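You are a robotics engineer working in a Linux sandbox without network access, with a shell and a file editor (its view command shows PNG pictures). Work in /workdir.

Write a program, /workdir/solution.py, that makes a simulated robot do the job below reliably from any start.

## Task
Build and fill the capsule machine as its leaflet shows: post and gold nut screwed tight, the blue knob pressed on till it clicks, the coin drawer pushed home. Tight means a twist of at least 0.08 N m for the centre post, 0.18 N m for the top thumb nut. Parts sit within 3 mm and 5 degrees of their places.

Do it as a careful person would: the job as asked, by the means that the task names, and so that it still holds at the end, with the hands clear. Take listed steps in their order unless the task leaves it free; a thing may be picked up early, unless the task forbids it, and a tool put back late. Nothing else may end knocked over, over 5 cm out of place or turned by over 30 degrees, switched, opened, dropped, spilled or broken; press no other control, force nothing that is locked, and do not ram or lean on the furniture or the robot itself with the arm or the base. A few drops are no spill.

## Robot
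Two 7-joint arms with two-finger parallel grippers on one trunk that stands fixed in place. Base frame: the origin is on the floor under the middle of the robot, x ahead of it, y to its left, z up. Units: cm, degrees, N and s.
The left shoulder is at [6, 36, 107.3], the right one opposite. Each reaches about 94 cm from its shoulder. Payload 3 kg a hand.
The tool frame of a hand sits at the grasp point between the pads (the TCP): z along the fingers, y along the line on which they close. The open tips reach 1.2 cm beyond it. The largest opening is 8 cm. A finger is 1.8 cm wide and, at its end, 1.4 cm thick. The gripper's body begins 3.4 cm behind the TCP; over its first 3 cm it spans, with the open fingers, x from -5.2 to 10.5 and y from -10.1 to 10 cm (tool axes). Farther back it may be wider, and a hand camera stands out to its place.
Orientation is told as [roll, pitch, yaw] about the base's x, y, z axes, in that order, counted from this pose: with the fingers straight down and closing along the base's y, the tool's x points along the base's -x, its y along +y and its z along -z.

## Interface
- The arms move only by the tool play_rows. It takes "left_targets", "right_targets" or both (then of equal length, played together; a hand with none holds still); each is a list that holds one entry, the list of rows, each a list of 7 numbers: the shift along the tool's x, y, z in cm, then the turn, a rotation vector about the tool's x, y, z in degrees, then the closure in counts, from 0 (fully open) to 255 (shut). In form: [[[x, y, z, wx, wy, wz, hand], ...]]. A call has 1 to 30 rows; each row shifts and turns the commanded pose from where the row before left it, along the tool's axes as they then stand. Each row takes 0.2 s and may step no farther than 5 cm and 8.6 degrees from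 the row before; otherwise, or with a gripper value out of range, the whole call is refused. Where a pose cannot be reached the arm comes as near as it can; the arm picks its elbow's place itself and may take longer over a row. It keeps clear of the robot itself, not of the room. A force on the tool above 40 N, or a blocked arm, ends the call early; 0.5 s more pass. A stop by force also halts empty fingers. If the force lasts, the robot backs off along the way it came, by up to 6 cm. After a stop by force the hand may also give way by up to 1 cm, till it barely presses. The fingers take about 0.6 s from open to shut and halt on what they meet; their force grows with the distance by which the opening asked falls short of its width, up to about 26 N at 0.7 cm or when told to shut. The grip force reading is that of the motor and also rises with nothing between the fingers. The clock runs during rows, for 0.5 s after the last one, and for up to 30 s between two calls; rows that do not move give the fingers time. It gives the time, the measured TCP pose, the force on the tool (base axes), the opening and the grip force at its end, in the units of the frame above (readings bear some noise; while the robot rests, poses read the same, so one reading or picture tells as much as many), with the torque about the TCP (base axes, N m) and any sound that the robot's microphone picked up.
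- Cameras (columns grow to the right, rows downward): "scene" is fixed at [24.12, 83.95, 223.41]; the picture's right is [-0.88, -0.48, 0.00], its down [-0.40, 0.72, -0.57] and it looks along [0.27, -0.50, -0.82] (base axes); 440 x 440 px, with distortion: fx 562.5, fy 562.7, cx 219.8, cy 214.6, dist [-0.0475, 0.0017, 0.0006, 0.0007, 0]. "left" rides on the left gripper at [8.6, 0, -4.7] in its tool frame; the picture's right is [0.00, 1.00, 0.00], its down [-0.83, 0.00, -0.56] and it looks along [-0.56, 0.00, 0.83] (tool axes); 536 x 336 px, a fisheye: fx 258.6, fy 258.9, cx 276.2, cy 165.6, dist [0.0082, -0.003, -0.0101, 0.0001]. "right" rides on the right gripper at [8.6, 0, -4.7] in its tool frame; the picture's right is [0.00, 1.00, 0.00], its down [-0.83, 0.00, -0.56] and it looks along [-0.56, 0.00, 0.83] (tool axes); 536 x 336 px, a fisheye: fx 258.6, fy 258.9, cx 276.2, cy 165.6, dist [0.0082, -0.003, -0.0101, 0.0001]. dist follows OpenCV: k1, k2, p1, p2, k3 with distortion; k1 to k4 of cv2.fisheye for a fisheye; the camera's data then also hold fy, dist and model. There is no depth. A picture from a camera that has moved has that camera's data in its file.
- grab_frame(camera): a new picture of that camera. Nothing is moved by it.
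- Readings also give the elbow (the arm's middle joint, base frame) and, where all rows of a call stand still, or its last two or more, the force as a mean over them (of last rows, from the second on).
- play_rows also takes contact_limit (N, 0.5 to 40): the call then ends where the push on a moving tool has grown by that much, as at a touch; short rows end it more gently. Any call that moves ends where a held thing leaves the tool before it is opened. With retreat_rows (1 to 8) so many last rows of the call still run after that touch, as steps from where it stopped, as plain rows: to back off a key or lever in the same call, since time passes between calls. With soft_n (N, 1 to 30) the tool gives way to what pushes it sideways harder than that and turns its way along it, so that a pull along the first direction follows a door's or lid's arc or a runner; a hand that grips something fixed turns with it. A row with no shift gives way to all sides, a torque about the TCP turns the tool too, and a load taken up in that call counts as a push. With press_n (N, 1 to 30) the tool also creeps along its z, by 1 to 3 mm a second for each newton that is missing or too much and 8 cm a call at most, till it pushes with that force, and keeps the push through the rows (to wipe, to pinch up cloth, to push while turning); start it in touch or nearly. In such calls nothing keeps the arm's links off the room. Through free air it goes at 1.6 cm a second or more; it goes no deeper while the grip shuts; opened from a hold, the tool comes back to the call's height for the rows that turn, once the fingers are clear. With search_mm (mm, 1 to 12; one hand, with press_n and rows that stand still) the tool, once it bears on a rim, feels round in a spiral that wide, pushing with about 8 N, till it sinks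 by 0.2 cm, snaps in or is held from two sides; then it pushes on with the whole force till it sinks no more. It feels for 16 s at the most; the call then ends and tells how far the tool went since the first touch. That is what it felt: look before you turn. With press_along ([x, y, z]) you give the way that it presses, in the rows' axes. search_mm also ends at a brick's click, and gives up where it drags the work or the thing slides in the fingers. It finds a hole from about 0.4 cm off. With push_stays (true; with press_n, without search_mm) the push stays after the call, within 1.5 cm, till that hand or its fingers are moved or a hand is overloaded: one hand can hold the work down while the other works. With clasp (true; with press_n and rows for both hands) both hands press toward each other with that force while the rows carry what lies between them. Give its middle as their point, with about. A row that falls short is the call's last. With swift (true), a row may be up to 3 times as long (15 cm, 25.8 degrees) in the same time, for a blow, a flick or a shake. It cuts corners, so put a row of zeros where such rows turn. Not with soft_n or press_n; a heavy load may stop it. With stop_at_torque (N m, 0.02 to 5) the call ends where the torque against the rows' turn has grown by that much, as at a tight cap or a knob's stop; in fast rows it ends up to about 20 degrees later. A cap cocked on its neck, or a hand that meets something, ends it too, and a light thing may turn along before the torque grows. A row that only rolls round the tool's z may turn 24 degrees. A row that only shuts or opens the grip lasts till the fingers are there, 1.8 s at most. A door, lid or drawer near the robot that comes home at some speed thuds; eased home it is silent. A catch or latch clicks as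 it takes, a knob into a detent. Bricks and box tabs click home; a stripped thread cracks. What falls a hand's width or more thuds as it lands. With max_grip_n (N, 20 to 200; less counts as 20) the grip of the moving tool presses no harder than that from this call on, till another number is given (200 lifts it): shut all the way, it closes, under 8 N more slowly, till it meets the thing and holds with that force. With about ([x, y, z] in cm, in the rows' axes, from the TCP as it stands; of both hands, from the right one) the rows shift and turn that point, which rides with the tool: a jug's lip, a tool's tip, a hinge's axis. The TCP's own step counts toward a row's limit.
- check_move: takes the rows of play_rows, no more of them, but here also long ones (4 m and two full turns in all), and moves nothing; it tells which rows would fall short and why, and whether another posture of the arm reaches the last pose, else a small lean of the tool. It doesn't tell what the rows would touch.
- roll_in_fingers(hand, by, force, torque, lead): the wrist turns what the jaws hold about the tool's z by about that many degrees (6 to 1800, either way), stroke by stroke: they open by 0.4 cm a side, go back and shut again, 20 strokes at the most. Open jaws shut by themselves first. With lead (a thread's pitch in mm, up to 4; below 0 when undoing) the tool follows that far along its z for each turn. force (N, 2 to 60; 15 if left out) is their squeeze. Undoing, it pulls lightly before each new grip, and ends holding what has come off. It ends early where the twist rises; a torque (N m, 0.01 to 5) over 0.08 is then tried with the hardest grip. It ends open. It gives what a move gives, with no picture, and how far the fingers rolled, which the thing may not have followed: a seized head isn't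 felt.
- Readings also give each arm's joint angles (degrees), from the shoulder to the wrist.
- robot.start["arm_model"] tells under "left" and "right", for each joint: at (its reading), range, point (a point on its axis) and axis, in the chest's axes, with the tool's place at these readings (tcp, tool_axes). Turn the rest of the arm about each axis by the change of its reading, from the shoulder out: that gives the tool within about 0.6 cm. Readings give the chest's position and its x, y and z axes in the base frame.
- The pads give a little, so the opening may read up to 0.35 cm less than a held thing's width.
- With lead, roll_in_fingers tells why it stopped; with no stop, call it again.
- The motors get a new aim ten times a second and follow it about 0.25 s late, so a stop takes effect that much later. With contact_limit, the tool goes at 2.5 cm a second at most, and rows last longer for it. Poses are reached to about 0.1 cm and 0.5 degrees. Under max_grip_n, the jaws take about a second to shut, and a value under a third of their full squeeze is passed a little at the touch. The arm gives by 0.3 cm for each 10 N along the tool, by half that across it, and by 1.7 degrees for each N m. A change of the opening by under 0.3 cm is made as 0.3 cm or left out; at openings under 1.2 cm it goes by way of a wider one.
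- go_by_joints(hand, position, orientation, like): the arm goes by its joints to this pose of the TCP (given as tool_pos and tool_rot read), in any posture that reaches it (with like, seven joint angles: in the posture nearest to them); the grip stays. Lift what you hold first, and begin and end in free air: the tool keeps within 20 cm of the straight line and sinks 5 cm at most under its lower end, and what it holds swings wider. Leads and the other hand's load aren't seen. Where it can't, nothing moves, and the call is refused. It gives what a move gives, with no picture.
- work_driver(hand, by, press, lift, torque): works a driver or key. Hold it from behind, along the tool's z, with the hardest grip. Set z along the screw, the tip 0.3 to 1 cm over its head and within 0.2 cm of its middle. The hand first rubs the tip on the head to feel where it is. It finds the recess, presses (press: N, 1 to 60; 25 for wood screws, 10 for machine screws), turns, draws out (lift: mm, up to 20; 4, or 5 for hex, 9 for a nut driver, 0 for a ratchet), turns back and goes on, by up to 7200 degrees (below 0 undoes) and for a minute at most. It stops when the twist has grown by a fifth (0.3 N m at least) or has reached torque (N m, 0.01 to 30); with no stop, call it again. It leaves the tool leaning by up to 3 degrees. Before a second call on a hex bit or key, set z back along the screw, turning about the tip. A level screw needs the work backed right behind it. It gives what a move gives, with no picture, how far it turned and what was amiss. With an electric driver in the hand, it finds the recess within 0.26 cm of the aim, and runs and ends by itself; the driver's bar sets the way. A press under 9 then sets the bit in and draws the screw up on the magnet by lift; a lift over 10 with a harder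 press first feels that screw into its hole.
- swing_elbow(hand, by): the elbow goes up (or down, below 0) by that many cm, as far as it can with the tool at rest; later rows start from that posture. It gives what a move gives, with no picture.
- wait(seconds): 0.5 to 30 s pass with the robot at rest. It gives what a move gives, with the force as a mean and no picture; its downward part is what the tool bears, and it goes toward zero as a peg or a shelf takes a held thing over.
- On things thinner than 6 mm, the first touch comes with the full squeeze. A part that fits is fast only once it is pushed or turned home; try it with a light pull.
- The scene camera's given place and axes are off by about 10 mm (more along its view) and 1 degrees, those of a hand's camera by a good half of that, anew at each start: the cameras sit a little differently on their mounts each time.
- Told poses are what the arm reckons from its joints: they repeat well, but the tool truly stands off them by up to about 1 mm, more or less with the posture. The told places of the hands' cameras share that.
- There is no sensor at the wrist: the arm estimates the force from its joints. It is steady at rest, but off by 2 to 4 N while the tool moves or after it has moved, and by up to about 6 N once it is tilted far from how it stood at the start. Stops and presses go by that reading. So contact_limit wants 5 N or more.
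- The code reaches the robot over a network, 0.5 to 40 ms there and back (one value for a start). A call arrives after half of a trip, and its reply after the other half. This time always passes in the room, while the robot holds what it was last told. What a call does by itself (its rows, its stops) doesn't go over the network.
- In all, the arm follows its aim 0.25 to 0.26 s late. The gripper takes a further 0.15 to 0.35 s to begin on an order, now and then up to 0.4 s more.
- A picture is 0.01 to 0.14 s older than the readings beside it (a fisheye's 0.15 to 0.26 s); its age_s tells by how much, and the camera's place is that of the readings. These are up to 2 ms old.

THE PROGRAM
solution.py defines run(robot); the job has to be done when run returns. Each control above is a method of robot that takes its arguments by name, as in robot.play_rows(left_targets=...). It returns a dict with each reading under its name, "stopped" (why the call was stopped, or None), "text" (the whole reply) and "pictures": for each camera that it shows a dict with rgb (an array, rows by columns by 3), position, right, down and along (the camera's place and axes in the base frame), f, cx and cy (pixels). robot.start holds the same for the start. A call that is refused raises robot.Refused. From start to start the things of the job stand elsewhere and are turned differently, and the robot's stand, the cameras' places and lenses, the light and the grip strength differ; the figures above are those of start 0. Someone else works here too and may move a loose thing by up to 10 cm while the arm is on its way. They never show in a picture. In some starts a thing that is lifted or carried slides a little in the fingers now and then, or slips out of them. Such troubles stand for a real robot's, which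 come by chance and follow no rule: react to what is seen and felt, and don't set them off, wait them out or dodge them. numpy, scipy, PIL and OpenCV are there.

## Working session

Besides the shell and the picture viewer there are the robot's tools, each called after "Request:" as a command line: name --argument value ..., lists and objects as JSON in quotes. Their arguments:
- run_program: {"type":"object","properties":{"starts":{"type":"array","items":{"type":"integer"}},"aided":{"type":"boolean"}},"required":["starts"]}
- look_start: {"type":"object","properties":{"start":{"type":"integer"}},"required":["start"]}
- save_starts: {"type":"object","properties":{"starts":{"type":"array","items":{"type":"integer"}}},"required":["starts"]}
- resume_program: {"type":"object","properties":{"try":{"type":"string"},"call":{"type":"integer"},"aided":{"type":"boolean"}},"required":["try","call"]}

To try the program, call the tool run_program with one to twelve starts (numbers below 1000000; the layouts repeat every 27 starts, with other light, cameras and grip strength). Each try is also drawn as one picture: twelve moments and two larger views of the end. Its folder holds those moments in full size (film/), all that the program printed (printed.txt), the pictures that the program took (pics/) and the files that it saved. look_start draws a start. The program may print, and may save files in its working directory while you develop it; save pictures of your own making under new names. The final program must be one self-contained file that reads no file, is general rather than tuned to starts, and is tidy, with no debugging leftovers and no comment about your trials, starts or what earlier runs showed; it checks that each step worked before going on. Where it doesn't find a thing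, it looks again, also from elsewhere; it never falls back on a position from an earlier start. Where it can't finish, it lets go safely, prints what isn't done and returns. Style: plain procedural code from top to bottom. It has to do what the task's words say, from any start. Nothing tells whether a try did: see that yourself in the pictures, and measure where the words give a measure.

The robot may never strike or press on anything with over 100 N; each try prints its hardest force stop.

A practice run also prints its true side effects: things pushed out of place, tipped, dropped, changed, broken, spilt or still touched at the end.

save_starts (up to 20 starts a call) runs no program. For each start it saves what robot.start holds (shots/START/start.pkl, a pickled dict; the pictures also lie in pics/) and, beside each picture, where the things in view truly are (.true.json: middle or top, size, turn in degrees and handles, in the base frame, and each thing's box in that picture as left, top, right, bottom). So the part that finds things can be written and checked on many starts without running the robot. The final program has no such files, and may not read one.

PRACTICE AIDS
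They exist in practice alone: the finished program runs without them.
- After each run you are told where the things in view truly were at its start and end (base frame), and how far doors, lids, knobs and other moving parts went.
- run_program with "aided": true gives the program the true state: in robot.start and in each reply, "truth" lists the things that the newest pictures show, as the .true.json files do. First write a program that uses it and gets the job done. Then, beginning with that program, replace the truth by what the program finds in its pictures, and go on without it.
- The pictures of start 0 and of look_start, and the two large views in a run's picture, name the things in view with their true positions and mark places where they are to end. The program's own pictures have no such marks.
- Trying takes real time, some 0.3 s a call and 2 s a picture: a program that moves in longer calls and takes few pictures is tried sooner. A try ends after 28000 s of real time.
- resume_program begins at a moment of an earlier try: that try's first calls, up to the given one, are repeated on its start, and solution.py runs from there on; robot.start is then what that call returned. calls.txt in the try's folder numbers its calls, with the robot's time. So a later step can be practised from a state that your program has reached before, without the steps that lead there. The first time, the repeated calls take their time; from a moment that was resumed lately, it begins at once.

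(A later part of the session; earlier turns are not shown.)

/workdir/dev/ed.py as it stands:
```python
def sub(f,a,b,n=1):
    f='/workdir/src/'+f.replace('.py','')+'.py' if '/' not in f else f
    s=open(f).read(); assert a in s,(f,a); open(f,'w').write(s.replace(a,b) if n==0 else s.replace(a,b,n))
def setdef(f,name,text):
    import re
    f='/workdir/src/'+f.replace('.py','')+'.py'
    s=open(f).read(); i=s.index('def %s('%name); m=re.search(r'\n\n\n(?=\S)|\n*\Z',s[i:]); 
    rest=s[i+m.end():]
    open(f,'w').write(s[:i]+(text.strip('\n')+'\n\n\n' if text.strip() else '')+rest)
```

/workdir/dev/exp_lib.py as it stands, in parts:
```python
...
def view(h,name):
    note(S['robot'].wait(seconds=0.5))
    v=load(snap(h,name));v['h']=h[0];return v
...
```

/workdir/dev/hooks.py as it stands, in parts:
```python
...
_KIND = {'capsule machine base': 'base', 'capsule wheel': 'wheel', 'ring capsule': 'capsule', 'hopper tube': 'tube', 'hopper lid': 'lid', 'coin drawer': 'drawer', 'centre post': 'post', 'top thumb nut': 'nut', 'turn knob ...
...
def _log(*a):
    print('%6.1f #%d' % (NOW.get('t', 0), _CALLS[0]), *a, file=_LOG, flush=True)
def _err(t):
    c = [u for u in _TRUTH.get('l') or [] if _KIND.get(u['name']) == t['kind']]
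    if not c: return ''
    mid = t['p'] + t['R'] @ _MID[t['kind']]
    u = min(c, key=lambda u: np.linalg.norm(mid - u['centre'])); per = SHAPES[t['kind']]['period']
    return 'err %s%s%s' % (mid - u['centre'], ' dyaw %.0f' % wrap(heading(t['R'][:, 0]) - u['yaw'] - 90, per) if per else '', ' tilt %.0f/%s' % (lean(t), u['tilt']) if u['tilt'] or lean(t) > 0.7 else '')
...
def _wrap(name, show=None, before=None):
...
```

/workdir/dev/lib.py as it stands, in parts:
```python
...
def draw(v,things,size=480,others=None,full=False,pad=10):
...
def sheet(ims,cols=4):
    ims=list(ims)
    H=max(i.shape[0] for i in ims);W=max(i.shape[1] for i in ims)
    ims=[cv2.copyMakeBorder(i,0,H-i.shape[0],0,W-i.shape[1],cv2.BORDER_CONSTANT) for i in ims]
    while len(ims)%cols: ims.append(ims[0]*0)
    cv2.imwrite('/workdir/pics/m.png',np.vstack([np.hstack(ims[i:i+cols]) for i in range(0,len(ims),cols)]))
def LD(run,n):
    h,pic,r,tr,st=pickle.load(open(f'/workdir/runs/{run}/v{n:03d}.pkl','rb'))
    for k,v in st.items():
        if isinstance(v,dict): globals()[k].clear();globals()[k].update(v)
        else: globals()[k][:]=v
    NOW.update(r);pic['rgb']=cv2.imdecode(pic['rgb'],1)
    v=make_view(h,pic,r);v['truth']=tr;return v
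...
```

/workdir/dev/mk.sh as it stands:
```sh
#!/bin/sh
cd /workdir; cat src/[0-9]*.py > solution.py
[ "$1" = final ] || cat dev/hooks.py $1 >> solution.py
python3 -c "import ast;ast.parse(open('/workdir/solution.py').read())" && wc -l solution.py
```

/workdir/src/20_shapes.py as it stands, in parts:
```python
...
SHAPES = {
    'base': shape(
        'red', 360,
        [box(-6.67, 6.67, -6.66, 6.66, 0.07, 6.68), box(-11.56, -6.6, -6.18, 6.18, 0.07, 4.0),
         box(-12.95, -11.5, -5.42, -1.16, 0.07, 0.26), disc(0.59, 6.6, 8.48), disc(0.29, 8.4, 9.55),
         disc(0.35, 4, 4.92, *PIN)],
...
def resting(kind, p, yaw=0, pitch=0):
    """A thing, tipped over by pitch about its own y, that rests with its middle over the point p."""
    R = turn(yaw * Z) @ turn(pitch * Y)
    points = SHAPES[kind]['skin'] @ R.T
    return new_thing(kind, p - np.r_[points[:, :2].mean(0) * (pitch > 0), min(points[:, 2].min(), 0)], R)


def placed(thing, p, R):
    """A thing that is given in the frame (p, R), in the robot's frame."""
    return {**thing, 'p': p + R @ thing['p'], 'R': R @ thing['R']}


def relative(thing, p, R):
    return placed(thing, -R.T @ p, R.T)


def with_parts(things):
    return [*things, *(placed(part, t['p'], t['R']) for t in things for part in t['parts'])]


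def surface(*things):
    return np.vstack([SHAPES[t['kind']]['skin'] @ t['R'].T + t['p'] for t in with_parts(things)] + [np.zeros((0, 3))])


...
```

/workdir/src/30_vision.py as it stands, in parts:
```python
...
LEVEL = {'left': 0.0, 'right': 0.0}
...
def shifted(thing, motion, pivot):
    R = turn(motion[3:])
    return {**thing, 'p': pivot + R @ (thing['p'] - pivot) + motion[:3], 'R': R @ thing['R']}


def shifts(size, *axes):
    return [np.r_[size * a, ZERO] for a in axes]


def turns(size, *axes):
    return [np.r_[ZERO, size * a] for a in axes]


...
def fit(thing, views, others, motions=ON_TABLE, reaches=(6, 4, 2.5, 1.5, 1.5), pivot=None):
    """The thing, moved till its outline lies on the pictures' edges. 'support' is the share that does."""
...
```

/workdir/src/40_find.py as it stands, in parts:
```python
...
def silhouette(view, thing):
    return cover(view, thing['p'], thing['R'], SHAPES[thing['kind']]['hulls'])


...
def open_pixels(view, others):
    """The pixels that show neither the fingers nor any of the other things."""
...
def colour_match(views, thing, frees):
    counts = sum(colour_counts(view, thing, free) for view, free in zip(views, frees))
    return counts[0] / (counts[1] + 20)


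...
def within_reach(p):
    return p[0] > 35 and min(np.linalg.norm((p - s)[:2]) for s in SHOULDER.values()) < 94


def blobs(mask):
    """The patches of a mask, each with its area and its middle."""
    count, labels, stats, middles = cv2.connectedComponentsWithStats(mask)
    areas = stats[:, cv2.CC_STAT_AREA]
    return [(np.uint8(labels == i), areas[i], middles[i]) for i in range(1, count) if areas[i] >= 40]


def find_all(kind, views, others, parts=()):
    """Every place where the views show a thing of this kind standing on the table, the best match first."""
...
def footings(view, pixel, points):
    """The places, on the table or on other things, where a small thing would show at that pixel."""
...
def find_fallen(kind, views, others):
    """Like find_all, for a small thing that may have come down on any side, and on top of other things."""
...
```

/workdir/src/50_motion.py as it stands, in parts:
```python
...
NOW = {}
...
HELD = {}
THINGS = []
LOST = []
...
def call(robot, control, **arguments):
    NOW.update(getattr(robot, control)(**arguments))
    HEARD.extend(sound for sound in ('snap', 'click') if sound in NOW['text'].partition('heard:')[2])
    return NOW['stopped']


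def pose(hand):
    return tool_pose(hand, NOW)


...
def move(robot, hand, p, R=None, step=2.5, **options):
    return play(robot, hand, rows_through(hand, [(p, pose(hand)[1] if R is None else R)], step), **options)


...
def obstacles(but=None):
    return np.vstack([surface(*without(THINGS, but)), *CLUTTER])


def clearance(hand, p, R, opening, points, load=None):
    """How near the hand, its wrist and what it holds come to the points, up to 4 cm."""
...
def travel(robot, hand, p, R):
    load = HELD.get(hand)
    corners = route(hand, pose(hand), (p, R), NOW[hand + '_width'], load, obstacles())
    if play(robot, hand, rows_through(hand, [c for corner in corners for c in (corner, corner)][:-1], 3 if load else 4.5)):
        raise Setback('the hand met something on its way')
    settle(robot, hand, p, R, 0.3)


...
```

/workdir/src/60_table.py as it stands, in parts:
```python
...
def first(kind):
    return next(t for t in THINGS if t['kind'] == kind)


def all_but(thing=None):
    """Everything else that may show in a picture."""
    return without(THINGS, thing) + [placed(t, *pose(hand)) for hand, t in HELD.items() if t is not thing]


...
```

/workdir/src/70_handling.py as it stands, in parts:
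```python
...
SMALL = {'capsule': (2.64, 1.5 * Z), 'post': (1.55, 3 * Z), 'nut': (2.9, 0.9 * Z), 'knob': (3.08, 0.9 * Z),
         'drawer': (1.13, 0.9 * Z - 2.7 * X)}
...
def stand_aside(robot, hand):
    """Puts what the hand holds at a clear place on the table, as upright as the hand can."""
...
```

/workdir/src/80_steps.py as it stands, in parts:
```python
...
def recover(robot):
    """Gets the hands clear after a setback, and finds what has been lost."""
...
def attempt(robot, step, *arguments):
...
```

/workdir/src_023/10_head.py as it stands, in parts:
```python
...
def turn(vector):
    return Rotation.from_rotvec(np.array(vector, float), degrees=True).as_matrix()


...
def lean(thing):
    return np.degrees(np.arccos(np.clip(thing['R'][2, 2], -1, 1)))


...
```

```bash
cd /workdir; cat > /tmp/o.py <<'E'
exec(open('/workdir/dev/ba.py').read())
def old(run,n):
    v=LD(run,n)
    for t in with_parts(THINGS)+THINGS+LOST+list(HELD.values()): t.setdefault('fell',False)
    return v
E
cat > /tmp/a.py <<'E'
exec(open('/tmp/o.py').read())
def sw(view):
    held, (p, R) = HELD[view['hand']], pose(view['hand'])
    thing, free = placed(held, p, R), open_pixels(view, [])
    out=[]
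    for pitch in (0,4,8,12,20,30,45,60,75,90):
        out.append(max(colour_match([view], shifted(thing, np.r_[-drop * Z, pitch * thing['R'][:, 1]], p), [free]) for drop in (0,0.4,0.8,1.2)))
    f=fit(thing,[view],all_but(held),shifts(0.15,Z)+shifts(0.02,X,Y)+turns(5,thing['R'][:,1]),pivot=p)
    return np.array(out),lean(f),f['support']
ims=[]
v=old('023_start33',85); print(sw(v))
for s in (0,4,9,10,28,30,32):
    N=len(glob.glob(f'/workdir/runs/023_start{s}/v*.pkl'))
    for n in range(N-4,N):
        v=old(f'023_start{s}',n)
        if HELD and v['p'][2]>75:
            print(s,n,v['p'][2].round(1),sw(v))
            if s in (0,4): ims.append(draw(v,[placed(HELD[v['hand']],*pose(v['hand']))],300))
sheet(ims)
E
python3 /tmp/a.py
```

```text
(array([0.5 , 0.49, 0.5 , 0.52, 0.61, 0.66, 0.72, 0.87, 0.65, 0.49]), np.float64(1.5350482532331082), np.float64(0.48484848484848486))
0 86 75.6 (array([0.82, 0.63, 0.68, 0.83, 0.93, 0.68, 0.26, 0.15, 0.11, 0.09]), np.float64(0.5908318513693351), np.float64(0.7586206896551724))
0 87 82.9 (array([0.96, 0.77, 0.88, 0.9 , 0.88, 0.7 , 0.29, 0.19, 0.13, 0.1 ]), np.float64(0.7880377439219004), np.float64(0.7931034482758621))
0 88 76.2 (array([0.98, 0.8 , 0.91, 0.89, 0.85, 0.71, 0.3 , 0.19, 0.14, 0.11]), np.float64(0.5772715550472575), np.float64(0.8275862068965517))
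0 89 76.0 (array([0.82, 0.9 , 0.91, 0.89, 0.85, 0.71, 0.3 , 0.19, 0.14, 0.11]), np.float64(1.5420366719044085), np.float64(0.8125))
4 95 75.5 (array([0.86, 0.69, 0.73, 0.85, 0.93, 0.82, 0.29, 0.17, 0.12, 0.1 ]), np.float64(0.14922131590390147), np.float64(0.9411764705882353))
4 96 82.9 (array([0.95, 0.79, 0.86, 0.91, 0.88, 0.78, 0.32, 0.2 , 0.14, 0.11]), np.float64(0.623870372608452), np.float64(0.8235294117647058))
4 97 76.3 (array([0.97, 0.81, 0.89, 0.89, 0.84, 0.81, 0.33, 0.21, 0.15, 0.11]), np.float64(0.36660939376776863), np.float64(1.0))
4 98 76.0 (array([0.82, 0.87, 0.89, 0.89, 0.84, 0.81, 0.32, 0.21, 0.15, 0.11]), np.float64(0.9185730045406234), np.float64(1.0))
9 101 75.4 (array([0.84, 0.66, 0.7 , 0.87, 0.93, 0.73, 0.26, 0.16, 0.11, 0.09]), np.float64(0.2924701327951815), np.float64(0.8611111111111112))
9 102 82.7 (array([0.96, 0.77, 0.87, 0.88, 0.86, 0.7 , 0.29, 0.18, 0.13, 0.1 ]), np.float64(0.21498805124306533), np.float64(0.8787878787878788))
9 103 76.1 (array([0.97, 0.8 , 0.88, 0.88, 0.83, 0.73, 0.3 , 0.19, 0.14, 0.1 ]), np.float64(0.5490925793974875), np.float64(0.9666666666666667))
9 104 75.9 (array([0.76, 0.83, 0.89, 0.88, 0.83, 0.73, 0.3 , 0.19, 0.14, 0.1 ]), np.float64(0.30081003702166087), np.float64(0.7777777777777778))
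10 86 75.5 (array([0.88, 0.82, 0.81, 0.96, 0.92, 0.62, 0.26, 0.16, 0.12, 0.09]), np.float64(0.8936178711051125), np.float64(1.0))
10 87 82.9 (array([0.95, 0.9 , 0.89, 0.88, 0.88, 0.59, 0.27, 0.18, 0.13, 0.1 ]), np.float64(0.787272487665337), np.float64(1.0))
10 88 76.2 (array([0.99, 0.94, 0.9 , 0.88, 0.84, 0.61, 0.28, 0.19, 0.14, 0.1 ]), np.float64(1.3849679824760486), np.float64(1.0))
10 89 76.0 (array([0.89, 0.95, 0.9 , 0.88, 0.84, 0.61, 0.28, 0.19, 0.14, 0.1 ]), np.float64(1.7233119231907), np.float64(1.0))
28 92 75.6 (array([0.96, 0.8 , 0.79, 0.85, 0.88, 0.9 , 0.31, 0.18, 0.13, 0.1 ]), np.float64(0.0038766209870988934), np.float64(0.7352941176470589))
28 93 82.9 (array([0.97, 0.81, 0.79, 0.86, 0.88, 0.9 , 0.31, 0.18, 0.13, 0.1 ]), np.float64(0.40827840721456055), np.float64(0.7352941176470589))
28 94 76.4 (array([0.98, 0.82, 0.8 , 0.87, 0.9 , 0.88, 0.32, 0.19, 0.13, 0.1 ]), np.float64(0.5534818525745284), np.float64(0.6764705882352942))
28 95 76.0 (array([0.63, 0.72, 0.81, 0.93, 0.9 , 0.88, 0.32, 0.19, 0.13, 0.1 ]), np.float64(1.436107323948745), np.float64(0.875))
30 88 75.5 (array([0.98, 0.98, 0.97, 0.95, 0.95, 0.49, 0.25, 0.16, 0.11, 0.09]), np.float64(0.5892360674225464), np.float64(0.8))
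30 89 82.7 (array([0.96, 0.96, 0.98, 0.97, 0.97, 0.48, 0.24, 0.16, 0.11, 0.09]), np.float64(2.41854831712401), np.float64(0.8))
30 90 76.2 (array([0.95, 0.95, 0.93, 0.91, 0.91, 0.51, 0.26, 0.16, 0.12, 0.09]), np.float64(2.4353766477086376), np.float64(0.8))
30 91 76.0 (array([0.96, 0.96, 0.94, 0.92, 0.92, 0.51, 0.25, 0.16, 0.12, 0.09]), np.float64(1.3115342291454501), np.float64(0.7))
32 83 75.5 (array([0.89, 0.75, 0.69, 0.75, 0.93, 0.91, 0.34, 0.19, 0.13, 0.1 ]), np.float64(0.7020363248822764), np.float64(0.7714285714285715))
32 84 82.8 (array([0.97, 0.83, 0.78, 0.87, 0.89, 0.86, 0.35, 0.2 , 0.14, 0.11]), np.float64(0.19697367483586178), np.float64(0.7428571428571429))
32 85 76.2 (array([0.98, 0.84, 0.79, 0.89, 0.87, 0.85, 0.35, 0.2 , 0.14, 0.11]), np.float64(0.4381420614799363), np.float64(0.9722222222222222))
32 86 76.0 (array([0.63, 0.73, 0.83, 0.96, 0.87, 0.85, 0.36, 0.21, 0.15, 0.11]), np.float64(0.6003710826305299), np.float64(0.9444444444444444))
```

View /workdir/pics/m.png

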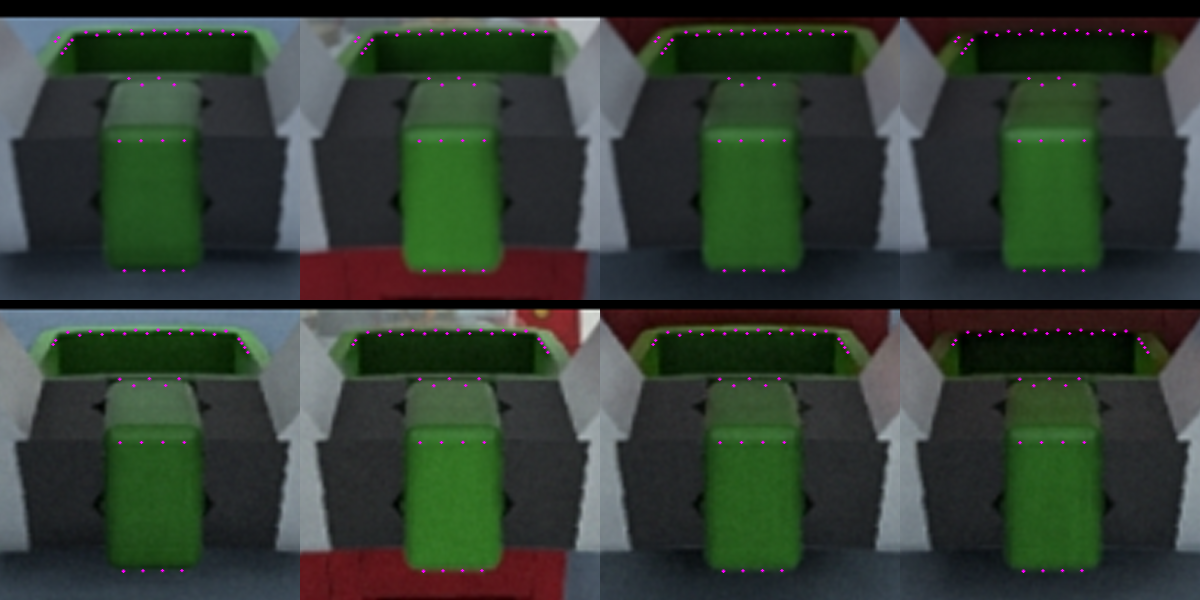

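```bash
cd /workdir; cat > /tmp/e.py <<'E'
exec(open('/workdir/dev/ed.py').read())
setdef('70_handling','has_swung','''
def has_swung(view):
    """Whether the drawer, which is held by its end, hangs down from the fingers; if so, corrects the hold."""
    held, (p, R) = HELD[view['hand']], pose(view['hand'])
    thing, free = placed(held, p, R), open_pixels(view, [])
    hinge = thing['R'][:, 1]
    swings = [fit(shifted(thing, np.r_[-drop * Z, pitch * hinge], p), [view], [], shifts(0.15, Z) + turns(3, hinge), pivot=p)
              for pitch in range(0, 110, 10) for drop in (0, 0.5, 1)]
    best = max(swings, key=lambda t: colour_match([view], t, [free]) + t['support'] + 0.25 * (lean(t) < 6))
    if lean(best) < 6:
        return False
    held.update(relative(best, p, R))
    return True
''')
E
python3 /tmp/e.py
cat > /tmp/a.py <<'E'
exec(open('/tmp/o.py').read())
v=old('023_start33',85); t0=time.time(); print(has_swung(v),lean(placed(HELD['left'],*pose('left'))),time.time()-t0, tr(v,'drawer'), placed(HELD['left'],*pose('left'))['p'])
for r in sorted(glob.glob('/workdir/runs/02[23]*')):
    r=r.split('/')[-1]
    N=len(glob.glob(f'/workdir/runs/{r}/v*.pkl'))
    o=''
    for n in range(N-4,N):
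        try: v=old(r,n)
        except Exception as e: continue
        if HELD and v['hand'] in HELD and HELD[v['hand']]['kind']=='drawer': o+=str(int(has_swung(v)))
    print(r,o,end=' | ')
E
python3 /tmp/a.py
```

```text
False 1.4787793334710982e-06 0.16187787055969238 [([57.8, -7.9, 78.4], -98.0, 59)] [59.39 -8.29 81.39]
022_start0  | 022_start10  | 022_start11 000 | 022_start12  | 022_start2 100 | 022_start3 100 | 022_start4  | 022_start5 000 | 022_start6 100 | 022_start7 000 | 022_start8 000 | 022_start9  | 023_start0 1000 | 023_start10 0000 | 023_start12  | 023_start28 0001 | 023_start29  | 023_start30 0000 | 023_start32 0001 | 023_start33 0111 | 023_start4 0000 | 023_start40  | 023_start7  | 023_start9 0000 | 
```

```bash
cd /workdir; cat > /tmp/a.py <<'E'
exec(open('/tmp/o.py').read())
ims=[]
for run,n in [('023_start33',85),('023_start33',86),('022_start2',None),('023_start0',86)]:
    if n is None: n=len(glob.glob(f'/workdir/runs/{run}/v*.pkl'))-3
    view=old(run,n)
    held, (p, R) = HELD[view['hand']], pose(view['hand'])
    thing, free = placed(held, p, R), open_pixels(view, [])
    hinge = thing['R'][:, 1]
    swings = [fit(shifted(thing, np.r_[-drop * Z, pitch * hinge], p), [view], [], shifts(0.15, Z) + turns(3, hinge), pivot=p)
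              for pitch in range(0, 110, 10) for drop in (0, 0.5, 1)]
    sc=[(round(lean(t)),round(colour_match([view], t, [free]),2),round(t['support'],2),t['seen']) for t in swings]
    o=np.argsort([-a[1]-a[2] for a in sc])
    print(run,n,[sc[i] for i in o[:6]],sc[0])
    ims+= [draw(view,[swings[o[0]]],300,pad=30),draw(view,[swings[max(range(len(sc)),key=lambda i:sc[i][1])]],300,pad=30)]
sheet(ims)
E
python3 /tmp/a.py | sed 's/np.float64//g'
```

```text
023_start33 85 [(11, (0.49), (0.75), 20), (22, (0.44), (0.79), 19), (24, (0.62), (0.57), 23), (60, (0.84), (0.35), 48), (62, (0.79), (0.33), 48), (63, (0.79), (0.33), 48)] (2, (0.2), (0.47), 34)
023_start33 86 [(22, (0.44), (0.79), 19), (11, (0.49), (0.7), 20), (62, (0.78), (0.4), 48), (63, (0.79), (0.38), 48), (56, (0.79), (0.36), 50), (59, (0.83), (0.31), 48)] (1, (0.2), (0.44), 34)
022_start2 79 [(27, (0.91), (0.87), 15), (20, (0.94), (0.8), 10), (2, (0.86), (0.64), 14), (8, (0.73), (0.53), 19), (11, (0.72), (0.52), 21), (2, (0.62), (0.53), 19)] (2, (0.86), (0.64), 14)
023_start0 86 [(20, (0.97), (1.0), 12), (26, (0.87), (1.0), 14), (1, (0.82), (0.73), 30), (10, (0.7), (0.79), 19), (20, (0.77), (0.69), 16), (13, (0.7), (0.41), 22)] (1, (0.82), (0.73), 30)
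```

View /workdir/pics/m.png

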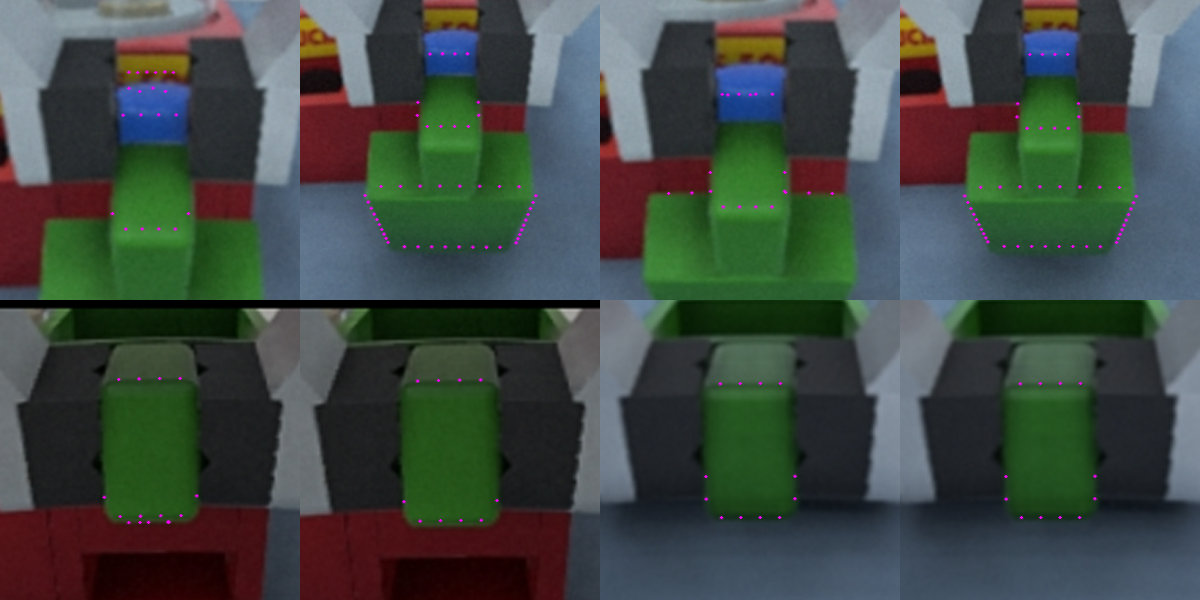

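```bash
cd /workdir; cat > /tmp/e.py <<'E'
exec(open('/workdir/dev/ed.py').read())
setdef('70_handling','has_swung','''
def has_swung(view):
    """Whether the drawer, which is held by its end, hangs down from the fingers; if so, corrects the hold."""
    held, (p, R) = HELD[view['hand']], pose(view['hand'])
    thing, free = placed(held, p, R), open_pixels(view, [])
    swings = [shifted(thing, np.r_[-drop * Z, pitch * thing['R'][:, 1]], p)
              for pitch in (0, *range(28, 110, 4)) for drop in (0, 0.4, 0.8, 1.2)]
    best = max(swings, key=lambda t: colour_match([view], t, [free]) + 0.2 * (lean(t) < 14))
    if lean(best) < 14:
        return False
    held.update(relative(best, p, R))
    return True
''')
E
python3 /tmp/e.py
cat > /tmp/a.py <<'E'
exec(open('/tmp/o.py').read())
v=old('023_start33',85); t0=time.time(); print(has_swung(v),lean(placed(HELD['left'],*pose('left'))),time.time()-t0, tr(v,'drawer'), placed(HELD['left'],*pose('left'))['p'])
for r in sorted(glob.glob('/workdir/runs/02[23]*')):
    r=r.split('/')[-1]
    N=len(glob.glob(f'/workdir/runs/{r}/v*.pkl'))
    o=''
    for n in range(N-4,N):
        try: v=old(r,n)
        except Exception as e: continue
        if HELD and v['hand'] in HELD and HELD[v['hand']]['kind']=='drawer':
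            t=placed(HELD[v['hand']],*pose(v['hand']))
            o+='%d(%.2f)'%(int(has_swung(v)),colour_match([v],t,[open_pixels(v,[])]))
    if o: print(r,o)
E
python3 /tmp/a.py
```

```text
True 60.00000000000001 0.03490138053894043 [([57.8, -7.9, 78.4], -98.0, 59)] [56.6  -7.84 78.34]
022_start11 0(0.87)0(0.95)0(0.77)
022_start2 0(0.86)0(0.98)0(0.82)
022_start3 0(0.89)0(0.87)0(0.94)
022_start5 0(0.97)0(0.99)0(0.76)
022_start6 0(0.87)0(0.99)0(0.97)
022_start7 0(0.84)0(0.96)0(0.81)
022_start8 0(0.91)0(0.97)0(0.96)
023_start0 0(0.82)0(0.96)0(0.98)0(0.82)
023_start10 0(0.88)0(0.95)0(0.99)0(0.89)
023_start28 0(0.96)0(0.97)0(0.98)1(0.57)
023_start30 0(0.98)0(0.96)0(0.95)0(0.96)
023_start32 0(0.89)0(0.97)0(0.98)1(0.56)
023_start33 1(0.21)1(0.43)1(0.43)1(0.43)
023_start4 0(0.86)0(0.95)0(0.97)0(0.82)
023_start9 0(0.84)0(0.96)0(0.97)0(0.76)
```

```bash
cd /workdir; grep -E "look|stock" runs/023_start4/log.txt | head -22 | cut -c1-150; cat > /tmp/a.py <<'E'
exec(open('/tmp/o.py').read())
run='023_start4'
vs=[old(run,n) for n in range(9,17)]
old(run,17)
print(LEVEL,[(v['hand'],v['p']) for v in vs])
print([(t['kind'],t['p']) for t in THINGS])
E
python3 /tmp/a.py
```

```text
   5.8 #4    look 1 right [ 63.42 -10.46  92.98]
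  10.1 #7    look 2 right [72.32 -1.49 93.15]
  14.4 #10    look 3 right [71.45 -6.9  92.4 ]
  18.8 #13    look 4 right [76.11 -9.99 93.23]
  23.3 #16    look 5 right [70.56 -4.72 93.22]
  27.1 #19    look 6 right [ 80.04 -20.03  96.02]
  30.2 #22    look 7 right [ 63.99 -19.97  96.06]
  41.4 #26    look 8 left [65.27  0.57 93.  ]
  45.7 #29    look 9 left [68.89 -6.73 93.21]
  50.0 #32    look 10 left [71.22 -2.91 92.33]
  54.3 #35    look 11 left [73.38  0.86 93.24]
  58.9 #38    look 12 left [70.03 -5.05 93.16]
  62.9 #41    look 13 left [80.01 13.94 95.96]
  66.0 #44    look 14 left [77.99 30.01 96.04]
  69.2 #47    look 15 left [64.01 22.   95.98]
  69.2 #47   stock cpu 4.5 LOST [] [('base', [78.3, -6.3]), ('lid', [81.9, -22.4]), ('wheel', [70.5, 9.7]), ('drawer', [60.8, 25.5]), ('knob', [72.5, 
  69.2 #47 == look_around
  91.0 #53    look 16 right [70.61  9.57 83.56]
  96.6 #58    look 17 right [70.52  9.78 76.7 ] held err [ 0.06 -0.01 -0.05] dyaw -1
 100.8 #62    look 18 right [78.29 -6.31 87.69] held err [ 0.03 -0.01 -0.06] dyaw -1
 107.7 #68    look 19 right [78.41 -6.18 82.67] held err [ 0.05  0.02 -0.08] dyaw -1
 111.4 #72    look 20 right [78.36 -6.14 87.69]
{'left': np.float64(0.059000758621763794), 'right': np.float64(0.0642005105059269)} [('left', array([68.89, -6.73, 93.21])), ('left', array([71.22, -2.91, 92.33])), ('left', array([73.38,  0.86, 93.24])), ('left', array([70.03, -5.05, 93.16])), ('left', array([80.01, 13.94, 95.96])), ('left', array([77.99, 30.01, 96.04])), ('left', array([64.01, 22.  , 95.98])), ('right', array([70.61,  9.57, 83.56]))]
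[('base', array([78.34, -6.28, 74.  ])), ('lid', array([ 81.94, -22.39,  74.  ])), ('drawer', array([60.84, 25.48, 74.  ])), ('knob', array([72.48, 23.05, 74.  ])), ('holder', array([77.95, 33.27, 74.  ])), ('post', array([77.94, 33.21, 74.5 ])), ('capsule', array([ 70.32, -18.93,  74.  ])), ('capsule', array([ 57.78, -14.17,  74.  ])), ('capsule', array([ 64.41, -18.58,  74.  ])), ('capsule', array([ 71.36, -26.26,  74.  ])), ('nut', array([81.45,  6.  , 74.  ])), ('tube', array([82.54, 20.06, 74.  ]))]
```

```bash
cd /workdir; cat > /tmp/a.py <<'E'
exec(open('/tmp/o.py').read())
run='023_start4'
vs=[old(run,n) for n in range(13,16)]
old(run,16)
for v in vs: v['p']=v['p']+LEVEL['left']*Z
kind='nut'
others=[t for t in THINGS if t['kind']!=kind]
model, points, tried, found = SHAPES[kind], surface(*others), [], []
alike_in_colour = [{**t, 'parts': []} for t in with_parts(others) if SHAPES[t['kind']]['colour'] == model['colour']]
frees = [open_pixels(view, alike_in_colour) for view in vs]
for view, free in zip(vs, frees):
    for blob, area, pixel in blobs(view['masks'][model['colour']] & free):
        print(area,pixel,[(p.round(1).tolist(),cv2.countNonZero(silhouette(view, resting(kind, p, 0, 90)) & free)) for p in footings(view,pixel,points)])
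t0=time.time()
print([(t['p'],lean(t),t['match'],t['support']) for t in find_fallen(kind,vs,others)],time.time()-t0)
print([(t['p'],lean(t),t['match'],t['support']) for t in find_all(kind,vs,others)])
sheet([draw(v,[first('nut')],536,full=True) for v in vs],3)
E
python3 /tmp/a.py
```

```text
500 [336.19 174.85] [([81.3, 5.9, 74.0], 439)]
336 [448.33 159.01] [([81.4, 6.0, 74.0], 295)]
385 [362.11  41.76] [([81.4, 5.9, 74.0], 418)]
[(array([81.35,  5.85, 74.  ]), np.float64(0.0), np.float64(0.8271186440677966), np.float64(0.8571428571428571))] 0.48401570320129395
[(array([81.35,  5.85, 74.  ]), np.float64(0.0), np.float64(0.8265582655826558), np.float64(0.8571428571428571))]
```

View /workdir/pics/m.png

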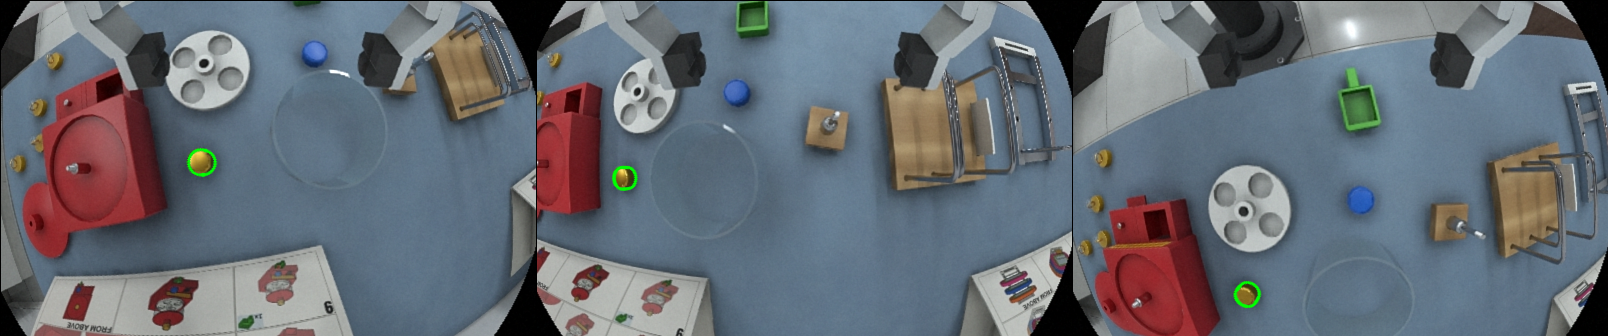

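```bash
cd /workdir; cat > /tmp/e.py <<'E'
exec(open('/workdir/dev/ed.py').read())
sub('40_find','return p[0] > 35 and','return p[0] > 46 and')
E
python3 /tmp/e.py
cat >> dev/hooks.py <<'E'
import random
_RND = random.Random()
def _drop(robot, hand):
    _log('  ~~ DROP', HELD[hand]['kind'], placed(HELD[hand], *pose(hand))['p'], 'lean %.0f' % lean(placed(HELD[hand], *pose(hand))))
    c = int(255 * (1 - (HELD[hand]['width'] + 1.0) / 8))
    call(robot, 'play_rows', **{hand + '_targets': [[[0, 0, 0, 0, 0, 0, c]] * 6]})
    call(robot, 'play_rows', **{hand + '_targets': [[[0, 0, 0, 0, 0, 0, 255]]]})
    NOW[hand + '_width'] = 0.0
def _true(kind):
    return [(u['centre'], u['yaw'], u['tilt']) for u in _TRUTH.get('l') or [] if _KIND.get(u['name']) == kind]
_wrap('seek', lambda r, t, v, o, cpu: t['fell'] and _log('  seek', t['kind'], len(v), 'cpu %.1f' % cpu, [(f['p'], round(lean(f)), round(f.get('match', 0), 2), round(f['support'], 2), _err(f)) for f in r] or _true(t['kind'])))
E
cat > dev/drop1.py <<'E'
def _run(robot):
    NOW.update(robot.start)
    attempt(robot, survey)
    for kind in ['capsule', 'nut', 'knob', 'drawer', 'capsule', 'post', 'lid', 'wheel', 'tube']:
        try:
            _log('==== TEST', kind)
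            hand = attempt(robot, fetch, kind)
            p, R = pose(hand)
            q = np.array([_RND.uniform(63, 72), p[1] * _RND.uniform(0.3, 0.9), p[2] + _RND.uniform(4, 12)])
            pts = obstacles()
            while clearance(hand, q, R, 3, pts, HELD[hand]) < 3: q[2] += 1
            travel(robot, hand, q, R)
            if kind in SMALL and _RND.random() < 0.6:
                move(robot, hand, q + 3 * Z, R @ turn(_RND.uniform(30, 50) * Y * _RND.choice([1, 1, -1])))
            _drop(robot, hand)
            recover(robot)
            if kind == 'post':
                attempt(robot, seat_part, 'post')
            else:
                hand = attempt(robot, fetch, kind)
                _log('==== OK', kind, _err(placed(HELD[hand], *pose(hand))))
                stand_aside(robot, hand)
        except (Setback, Unfinished) as e:
            _log('==== FAILED', kind, e)
            LOST.clear()
            for h in list(HELD):
                try: stand_aside(robot, h)
                except Exception: HELD.pop(h, None)
            LOST.clear()
E
dev/mk.sh dev/drop1.py; cp -r src src_024
```

```text
1740 solution.py
```

Request:
run_program --starts '[1,2,3,5,6,8]' --aided true

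```text
start 1: the program ran to its end; ended at 1693 s after 927 calls; force stops 0; side effects: none; picture: runs/024_start1/film.png
truly, at the start (base frame, cm): capsule machine base middle [76.9, -5.3, 78.8], turned -93.0 degrees; capsule wheel middle [66.3, 12.9, 75.2], turned -83.0 degrees; ring capsule middle [59.2, -11.2, 75.7], turned 80.0 degrees; ring capsule middle [72.7, -18.4, 75.7], turned 158.0 degrees; ring capsule middle [72.9, -26.2, 75.7], turned 95.0 degrees; ring capsule middle [63.0, -21.8, 75.7], turned 152.0 degrees; hopper tube middle [83.7, 20.9, 77.6], turned -66.0 degrees; hopper lid middle [83.3, -22.1, 75.9], turned -103.0 degrees; coin drawer middle [67.1, 27.3, 74.9], turned -86.0 degrees; centre post middle [77.5, 34.2, 78.9], turned -123.0 degrees; top thumb nut middle [81.5, 9.0, 74.9], turned -74.0 degrees; turn knob middle [60.9, 34.9, 74.9], turned -81.0 degrees; tall wire hoop middle [79.0, 42.6, 80.3], turned 0.0 degrees; post holder middle [77.5, 34.2, 75.0], turned -123.0 degrees; low wire hoop middle [79.0, 46.1, 78.5], turned 0.0 degrees
truly, at the end (base frame, cm): capsule machine base middle [76.9, -5.3, 78.8], turned -93.0 degrees; capsule wheel middle [76.5, 11.8, 75.3], turned 43.0 degrees; ring capsule middle [64.3, -3.8, 75.7], turned 84.0 degrees; ring capsule middle [72.7, -18.4, 75.7], turned 158.0 degrees; ring capsule middle [72.9, -26.2, 75.7], turned 95.0 degrees; ring capsule middle [57.0, 14.6, 75.4], turned -153.0 degrees; hopper tube middle [66.8, 4.3, 79.6], turned -72.0 degrees; hopper lid middle [66.1, -10.6, 78.3], turned -104.0 degrees; coin drawer middle [64.0, 19.6, 74.9], turned 124.0 degrees; centre post middle [69.5, 9.1, 74.8], turned 117.0 degrees; top thumb nut middle [61.6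, -16.6, 74.9], turned -27.0 degrees; turn knob middle [61.3, 23.5, 74.9], turned -129.0 degrees; post holder middle [77.5, 34.3, 75.0], turned -123.0 degrees; tall wire hoop middle [79.0, 42.6, 80.3], turned 0.0 degrees; low wire hoop middle [79.0, 46.1, 78.5], turned 0.0 degrees; tall wire hoop middle [79.0, 50.2, 80.3], turned 0.0 degrees

start 2: the program ran to its end; ended at 8567 s after 10553 calls; force stops 0; side effects: lucky dial on the floor; picture: runs/024_start2/film.png
truly, at the start (base frame, cm): capsule machine base middle [75.6, -5.3, 78.8], turned -85.0 degrees; capsule wheel middle [69.8, 12.1, 75.2], turned -72.0 degrees; ring capsule middle [68.2, -18.4, 75.7], turned 124.0 degrees; ring capsule middle [71.9, -23.9, 75.7], turned 176.0 degrees; ring capsule middle [59.4, -18.9, 75.7], turned 140.0 degrees; ring capsule middle [65.3, -27.0, 75.7], turned -154.0 degrees; hopper tube middle [82.7, 20.6, 77.6], turned -90.0 degrees; hopper lid middle [81.7, -22.6, 75.9], turned -97.0 degrees; coin drawer middle [69.3, 23.7, 74.9], turned -86.0 degrees; centre post middle [77.0, 33.5, 78.9], turned -61.0 degrees; top thumb nut middle [83.5, 8.7, 74.9], turned -80.0 degrees; turn knob middle [58.5, 32.7, 74.9], turned -103.0 degrees; post holder middle [77.0, 33.5, 75.0], turned -61.0 degrees; tall wire hoop middle [79.0, 42.6, 80.3], turned 0.0 degrees; low wire hoop middle [79.0, 46.1, 78.5], turned 0.0 degrees; tall wire hoop middle [79.0, 50.2, 80.3], turned 0.0 degrees
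truly, at the end (base frame, cm): capsule machine base middle [75.6, -5.3, 78.8], turned -85.0 degrees; capsule wheel middle [68.0, 12.1, 75.2], turned 30.0 degrees; ring capsule middle [69.0, -24.5, 75.7], turned -133.0 degrees; ring capsule middle [72.8, -24.8, 75.7], turned -174.0 degrees; ring capsule middle [63.1, -1.3, 75.4], turned 25.0 degrees; ring capsule middle [65.3, -27.0, 75.7], turned -154.0 degrees; hopper tube middle [72.0, 24.1, 77.6], turned -155.0 degrees; hopper lid middle [65.2, -10.9, 78.3], turned -92.0 degrees; coin drawer middle [62.0, 26.2, 74.9], turned -180.0 degrees; centre post middle [73.2, 2.9, 74.8], turned 117.0 degrees; top thumb nut middle [83.5, 8.7, 74.9], turned -80.0 degrees; post holder middle [76.9, 33.5, 75.0], turned -61.0 degrees; tall wire hoop middle [79.0, 42.6, 80.3], turned 0.0 degrees; low wire hoop middle [79.0, 46.1, 78.5], turned 0.0 degrees; tall wire hoop middle [79.0, 50.2, 80.3], turned 0.0 degrees; hoop block middle [79.0, 48.0, 75.0], turned -90.0 degrees

start 3: the program ran to its end; ended at 5587 s after 3562 calls; force stops 0; side effects: none; picture: runs/024_start3/film.png
truly, at the start (base frame, cm): capsule machine base middle [73.3, -5.1, 78.8], turned -90.0 degrees; capsule wheel middle [69.3, 12.0, 75.2], turned -86.0 degrees; ring capsule middle [69.4, -18.1, 75.7], turned 102.0 degrees; ring capsule middle [70.3, -25.3, 75.7], turned 171.0 degrees; ring capsule middle [58.6, -14.1, 75.7], turned 141.0 degrees; ring capsule middle [64.0, -19.3, 75.7], turned -178.0 degrees; hopper tube middle [84.8, 20.6, 77.6], turned -112.0 degrees; hopper lid middle [81.7, -22.3, 75.9], turned -92.0 degrees; coin drawer middle [69.3, 23.5, 74.9], turned -107.0 degrees; centre post middle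 [88.9, 33.4, 78.9], turned -68.0 degrees; top thumb nut middle [89.5, 8.3, 74.9], turned -117.0 degrees; turn knob middle [72.9, 32.7, 74.9], turned -112.0 degrees; tall wire hoop middle [79.0, 42.6, 80.3], turned 0.0 degrees; low wire hoop middle [79.0, 46.1, 78.5], turned 0.0 degrees; tall wire hoop middle [79.0, 50.2, 80.3], turned 0.0 degrees; hoop block middle [79.0, 48.0, 75.0], turned -90.0 degrees
truly, at the end (base frame, cm): capsule machine base middle [73.3, -5.1, 78.8], turned -90.0 degrees; capsule wheel middle [67.1, 7.3, 75.2], turned -92.0 degrees; ring capsule middle [70.0, -18.8, 75.7], turned 110.0 degrees; ring capsule middle [70.3, -25.3, 75.7], turned 171.0 degrees; ring capsule middle [64.3, -27.1, 75.3], turned -115.0 degrees; ring capsule middle [64.3, -18.8, 75.7], turned 180.0 degrees; hopper tube middle [67.1, 10.9, 78.5], turned -115.0 degrees; hopper lid middle [61.9, -25.8, 77.3], turned -122.0 degrees; coin drawer middle [73.8, -15.9, 74.9], turned -152.0 degrees; centre post middle [88.9, 33.4, 78.9], turned -68.0 degrees; top thumb nut middle [89.5, 8.3, 74.9], turned -117.0 degrees; turn knob middle [80.9, 6.1, 74.9], turned -61.0 degrees; capsule machine leaflet middle [106.7, -3.0, 87.3], turned -85.0 degrees; tall wire hoop middle [79.0, 42.6, 80.3], turned 0.0 degrees; low wire hoop middle [79.0, 46.1, 78.5], turned 0.0 degrees; tall wire hoop middle [79.0, 50.2, 80.3], turned 0.0 degrees

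start 5: the program ran to its end; ended at 2710 s after 1521 calls; force stops 0; side effects: lucky capsule2 on the floor; lucky capsule3 on the floor; lucky capsule4 on the floor; picture: runs/024_start5/film.png
truly, at the start (base frame, cm): capsule machine base middle [73.1, -6.1, 78.8], turned -99.0 degrees; capsule wheel middle [66.0, 12.0, 75.2], turned -88.0 degrees; ring capsule middle [68.1, -18.2, 75.7], turned 117.0 degrees; ring capsule middle [68.3, -27.0, 75.7], turned -174.0 degrees; ring capsule middle [58.9, -16.8, 75.7], turned 108.0 degrees; ring capsule middle [60.6, -25.1, 75.7], turned -168.0 degrees; hopper tube middle [85.1, 21.1, 77.6], turned -105.0 degrees; hopper lid middle [79.8, -24.4, 75.9], turned -90.0 degrees; coin drawer middle [68.3, 26.8, 74.9], turned -79.0 degrees; centre post middle [82.7, 34.3, 78.9], turned -103.0 degrees; top thumb nut middle [87.5, 9.6, 74.9], turned -114.0 degrees; turn knob middle [60.2, 22.1, 74.9], turned -81.0 degrees; tall wire hoop middle [79.0, 42.6, 80.3], turned 0.0 degrees; low wire hoop middle [79.0, 46.1, 78.5], turned 0.0 degrees; tall wire hoop middle [79.0, 50.2, 80.3], turned 0.0 degrees; post holder middle [82.7, 34.3, 75.0], turned -103.0 degrees
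truly, at the end (base frame, cm): capsule machine base middle [73.1, -6.1, 78.8], turned -99.0 degrees; capsule wheel middle [62.0, -26.0, 75.2], turned -165.0 degrees; ring capsule middle [70.3, -15.3, 75.7], turned -170.0 degrees; ring capsule middle [48.1, -18.3, 1.4], turned -2.0 degrees; ring capsule middle [30.6, -137.1, 1.4], turned 8.0 degrees; ring capsule middle [5.7, -84.3, 1.7], turned -158.0 degrees; hopper tube middle [62.0, 14.1, 77.6], turned -105.0 degrees; hopper lid middle [69.2, -16.4, 79.1], turned -91.0 degrees; coin drawer middle [76.0, 25.8, 74.9], turned -91.0 degrees; centre post middle [58.2, 22.8, 74.8], turned -118.0 degrees; top thumb nut middle [87.5, 9.6, 74.9], turned -114.0 degrees; turn knob middle [71.9, 20.0, 74.9], turned -79.0 degrees; post holder middle [82.7, 34.3, 75.0], turned -104.0 degrees; tall wire hoop middle [79.0, 42.6, 80.3], turned 0.0 degrees; low wire hoop middle [79.0, 46.1, 78.5], turned 0.0 degrees; hoop block middle [79.0, 48.0, 75.0], turned -90.0 degrees

start 6: the program ran to its end; ended at 4161 s after 2334 calls; force stops 0; side effects: none; picture: runs/024_start6/film.png
truly, at the start (base frame, cm): capsule machine base middle [72.8, -6.4, 78.8], turned -97.0 degrees; capsule wheel middle [68.0, 10.7, 75.2], turned -71.0 degrees; ring capsule middle [70.1, -19.0, 75.7], turned 117.0 degrees; ring capsule middle [70.0, -27.1, 75.7], turned 165.0 degrees; ring capsule middle [62.8, -17.9, 75.7], turned 99.0 degrees; ring capsule middle [58.3, -23.6, 75.7], turned 144.0 degrees; hopper tube middle [78.8, 23.0, 77.6], turned -89.0 degrees; hopper lid middle [80.9, -22.8, 75.9], turned -81.0 degrees; coin drawer middle [60.3, 25.2, 74.9], turned -95.0 degrees; centre post middle [79.2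, 33.3, 78.9], turned -91.0 degrees; top thumb nut middle [84.8, 8.5, 74.9], turned -82.0 degrees; turn knob middle [63.0, 33.8, 74.9], turned -109.0 degrees; tall wire hoop middle [79.0, 42.6, 80.3], turned 0.0 degrees; post holder middle [79.2, 33.3, 75.0], turned -91.0 degrees; low wire hoop middle [79.0, 46.1, 78.5], turned 0.0 degrees; tall wire hoop middle [79.0, 50.2, 80.3], turned 0.0 degrees
truly, at the end (base frame, cm): capsule machine base middle [72.8, -6.4, 78.8], turned -97.0 degrees; capsule wheel middle [64.2, 6.3, 75.2], turned -85.0 degrees; ring capsule middle [70.1, -19.0, 75.7], turned 117.0 degrees; ring capsule middle [70.0, -27.1, 75.7], turned 165.0 degrees; ring capsule middle [62.2, -25.9, 75.7], turned 21.0 degrees; ring capsule middle [67.0, -14.5, 75.7], turned 167.0 degrees; hopper tube middle [72.8, 16.1, 77.6], turned -91.0 degrees; hopper lid middle [61.5, -11.0, 78.3], turned -65.0 degrees; coin drawer middle [62.0, 26.0, 74.9], turned -150.0 degrees; centre post middle [79.2, 33.3, 78.9], turned -102.0 degrees; top thumb nut middle [62.1, -17.9, 74.9], turned 174.0 degrees; turn knob middle [67.1, 22.7, 74.9], turned -82.0 degrees; post holder middle [79.3, 33.3, 75.0], turned -91.0 degrees; tall wire hoop middle [79.0, 42.6, 80.3], turned 0.0 degrees; low wire hoop middle [79.0, 46.1, 78.5], turned 0.0 degrees; capsule machine leaflet middle [101.3, 13.7, 87.3], turned -83.0 degrees

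start 8: the program ran to its end; ended at 4803 s after 2607 calls; force stops 0; side effects: none; picture: runs/024_start8/film.png
truly, at the start (base frame, cm): capsule machine base middle [74.4, -5.6, 78.8], turned -82.0 degrees; capsule wheel middle [66.7, 12.2, 75.2], turned -79.0 degrees; ring capsule middle [59.2, -10.3, 75.7], turned 88.0 degrees; ring capsule middle [73.5, -19.2, 75.7], turned 155.0 degrees; ring capsule middle [68.3, -20.9, 75.7], turned 95.0 degrees; ring capsule middle [58.8, -15.4, 75.7], turned -161.0 degrees; hopper tube middle [83.1, 19.3, 77.6], turned -88.0 degrees; hopper lid middle [84.5, -23.1, 75.9], turned -93.0 degrees; coin drawer middle [69.6, 26.8, 74.9], turned -90.0 degrees; centre post middle [81.5, 34.2, 78.9], turned -109.0 degrees; top thumb nut middle [84.0, 6.0, 74.9], turned -69.0 degrees; turn knob middle [69.3, 35.4, 74.9], turned -79.0 degrees; tall wire hoop middle [79.0, 42.6, 80.3], turned 0.0 degrees
truly, at the end (base frame, cm): capsule machine base middle [74.4, -5.6, 78.8], turned -82.0 degrees; capsule wheel middle [66.1, 11.4, 75.2], turned -72.0 degrees; ring capsule middle [68.2, -2.8, 76.5], turned -104.0 degrees; ring capsule middle [73.5, -19.2, 75.7], turned 155.0 degrees; ring capsule middle [79.5, -31.1, 75.7], turned -153.0 degrees; ring capsule middle [63.9, -6.0, 75.4], turned -147.0 degrees; hopper tube middle [72.2, 7.1, 78.3], turned -85.0 degrees; hopper lid middle [63.8, -16.5, 77.9], turned -92.0 degrees; coin drawer middle [70.9, 19.0, 74.9], turned -100.0 degrees; centre post middle [63.5, 11.9, 75.7], turned 5.0 degrees; top thumb nut middle [84.0, 6.0, 74.9], turned -69.0 degrees; turn knob middle [62.0, 22.0, 74.9], turned -63.0 degrees; tall wire hoop middle [79.0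, 42.6, 80.3], turned 0.0 degrees; post holder middle [81.4, 34.2, 75.0], turned -109.0 degrees; low wire hoop middle [79.0, 46.1, 78.5], turned 0.0 degrees; tall wire hoop middle [79.0, 50.2, 80.3], turned 0.0 degrees
```

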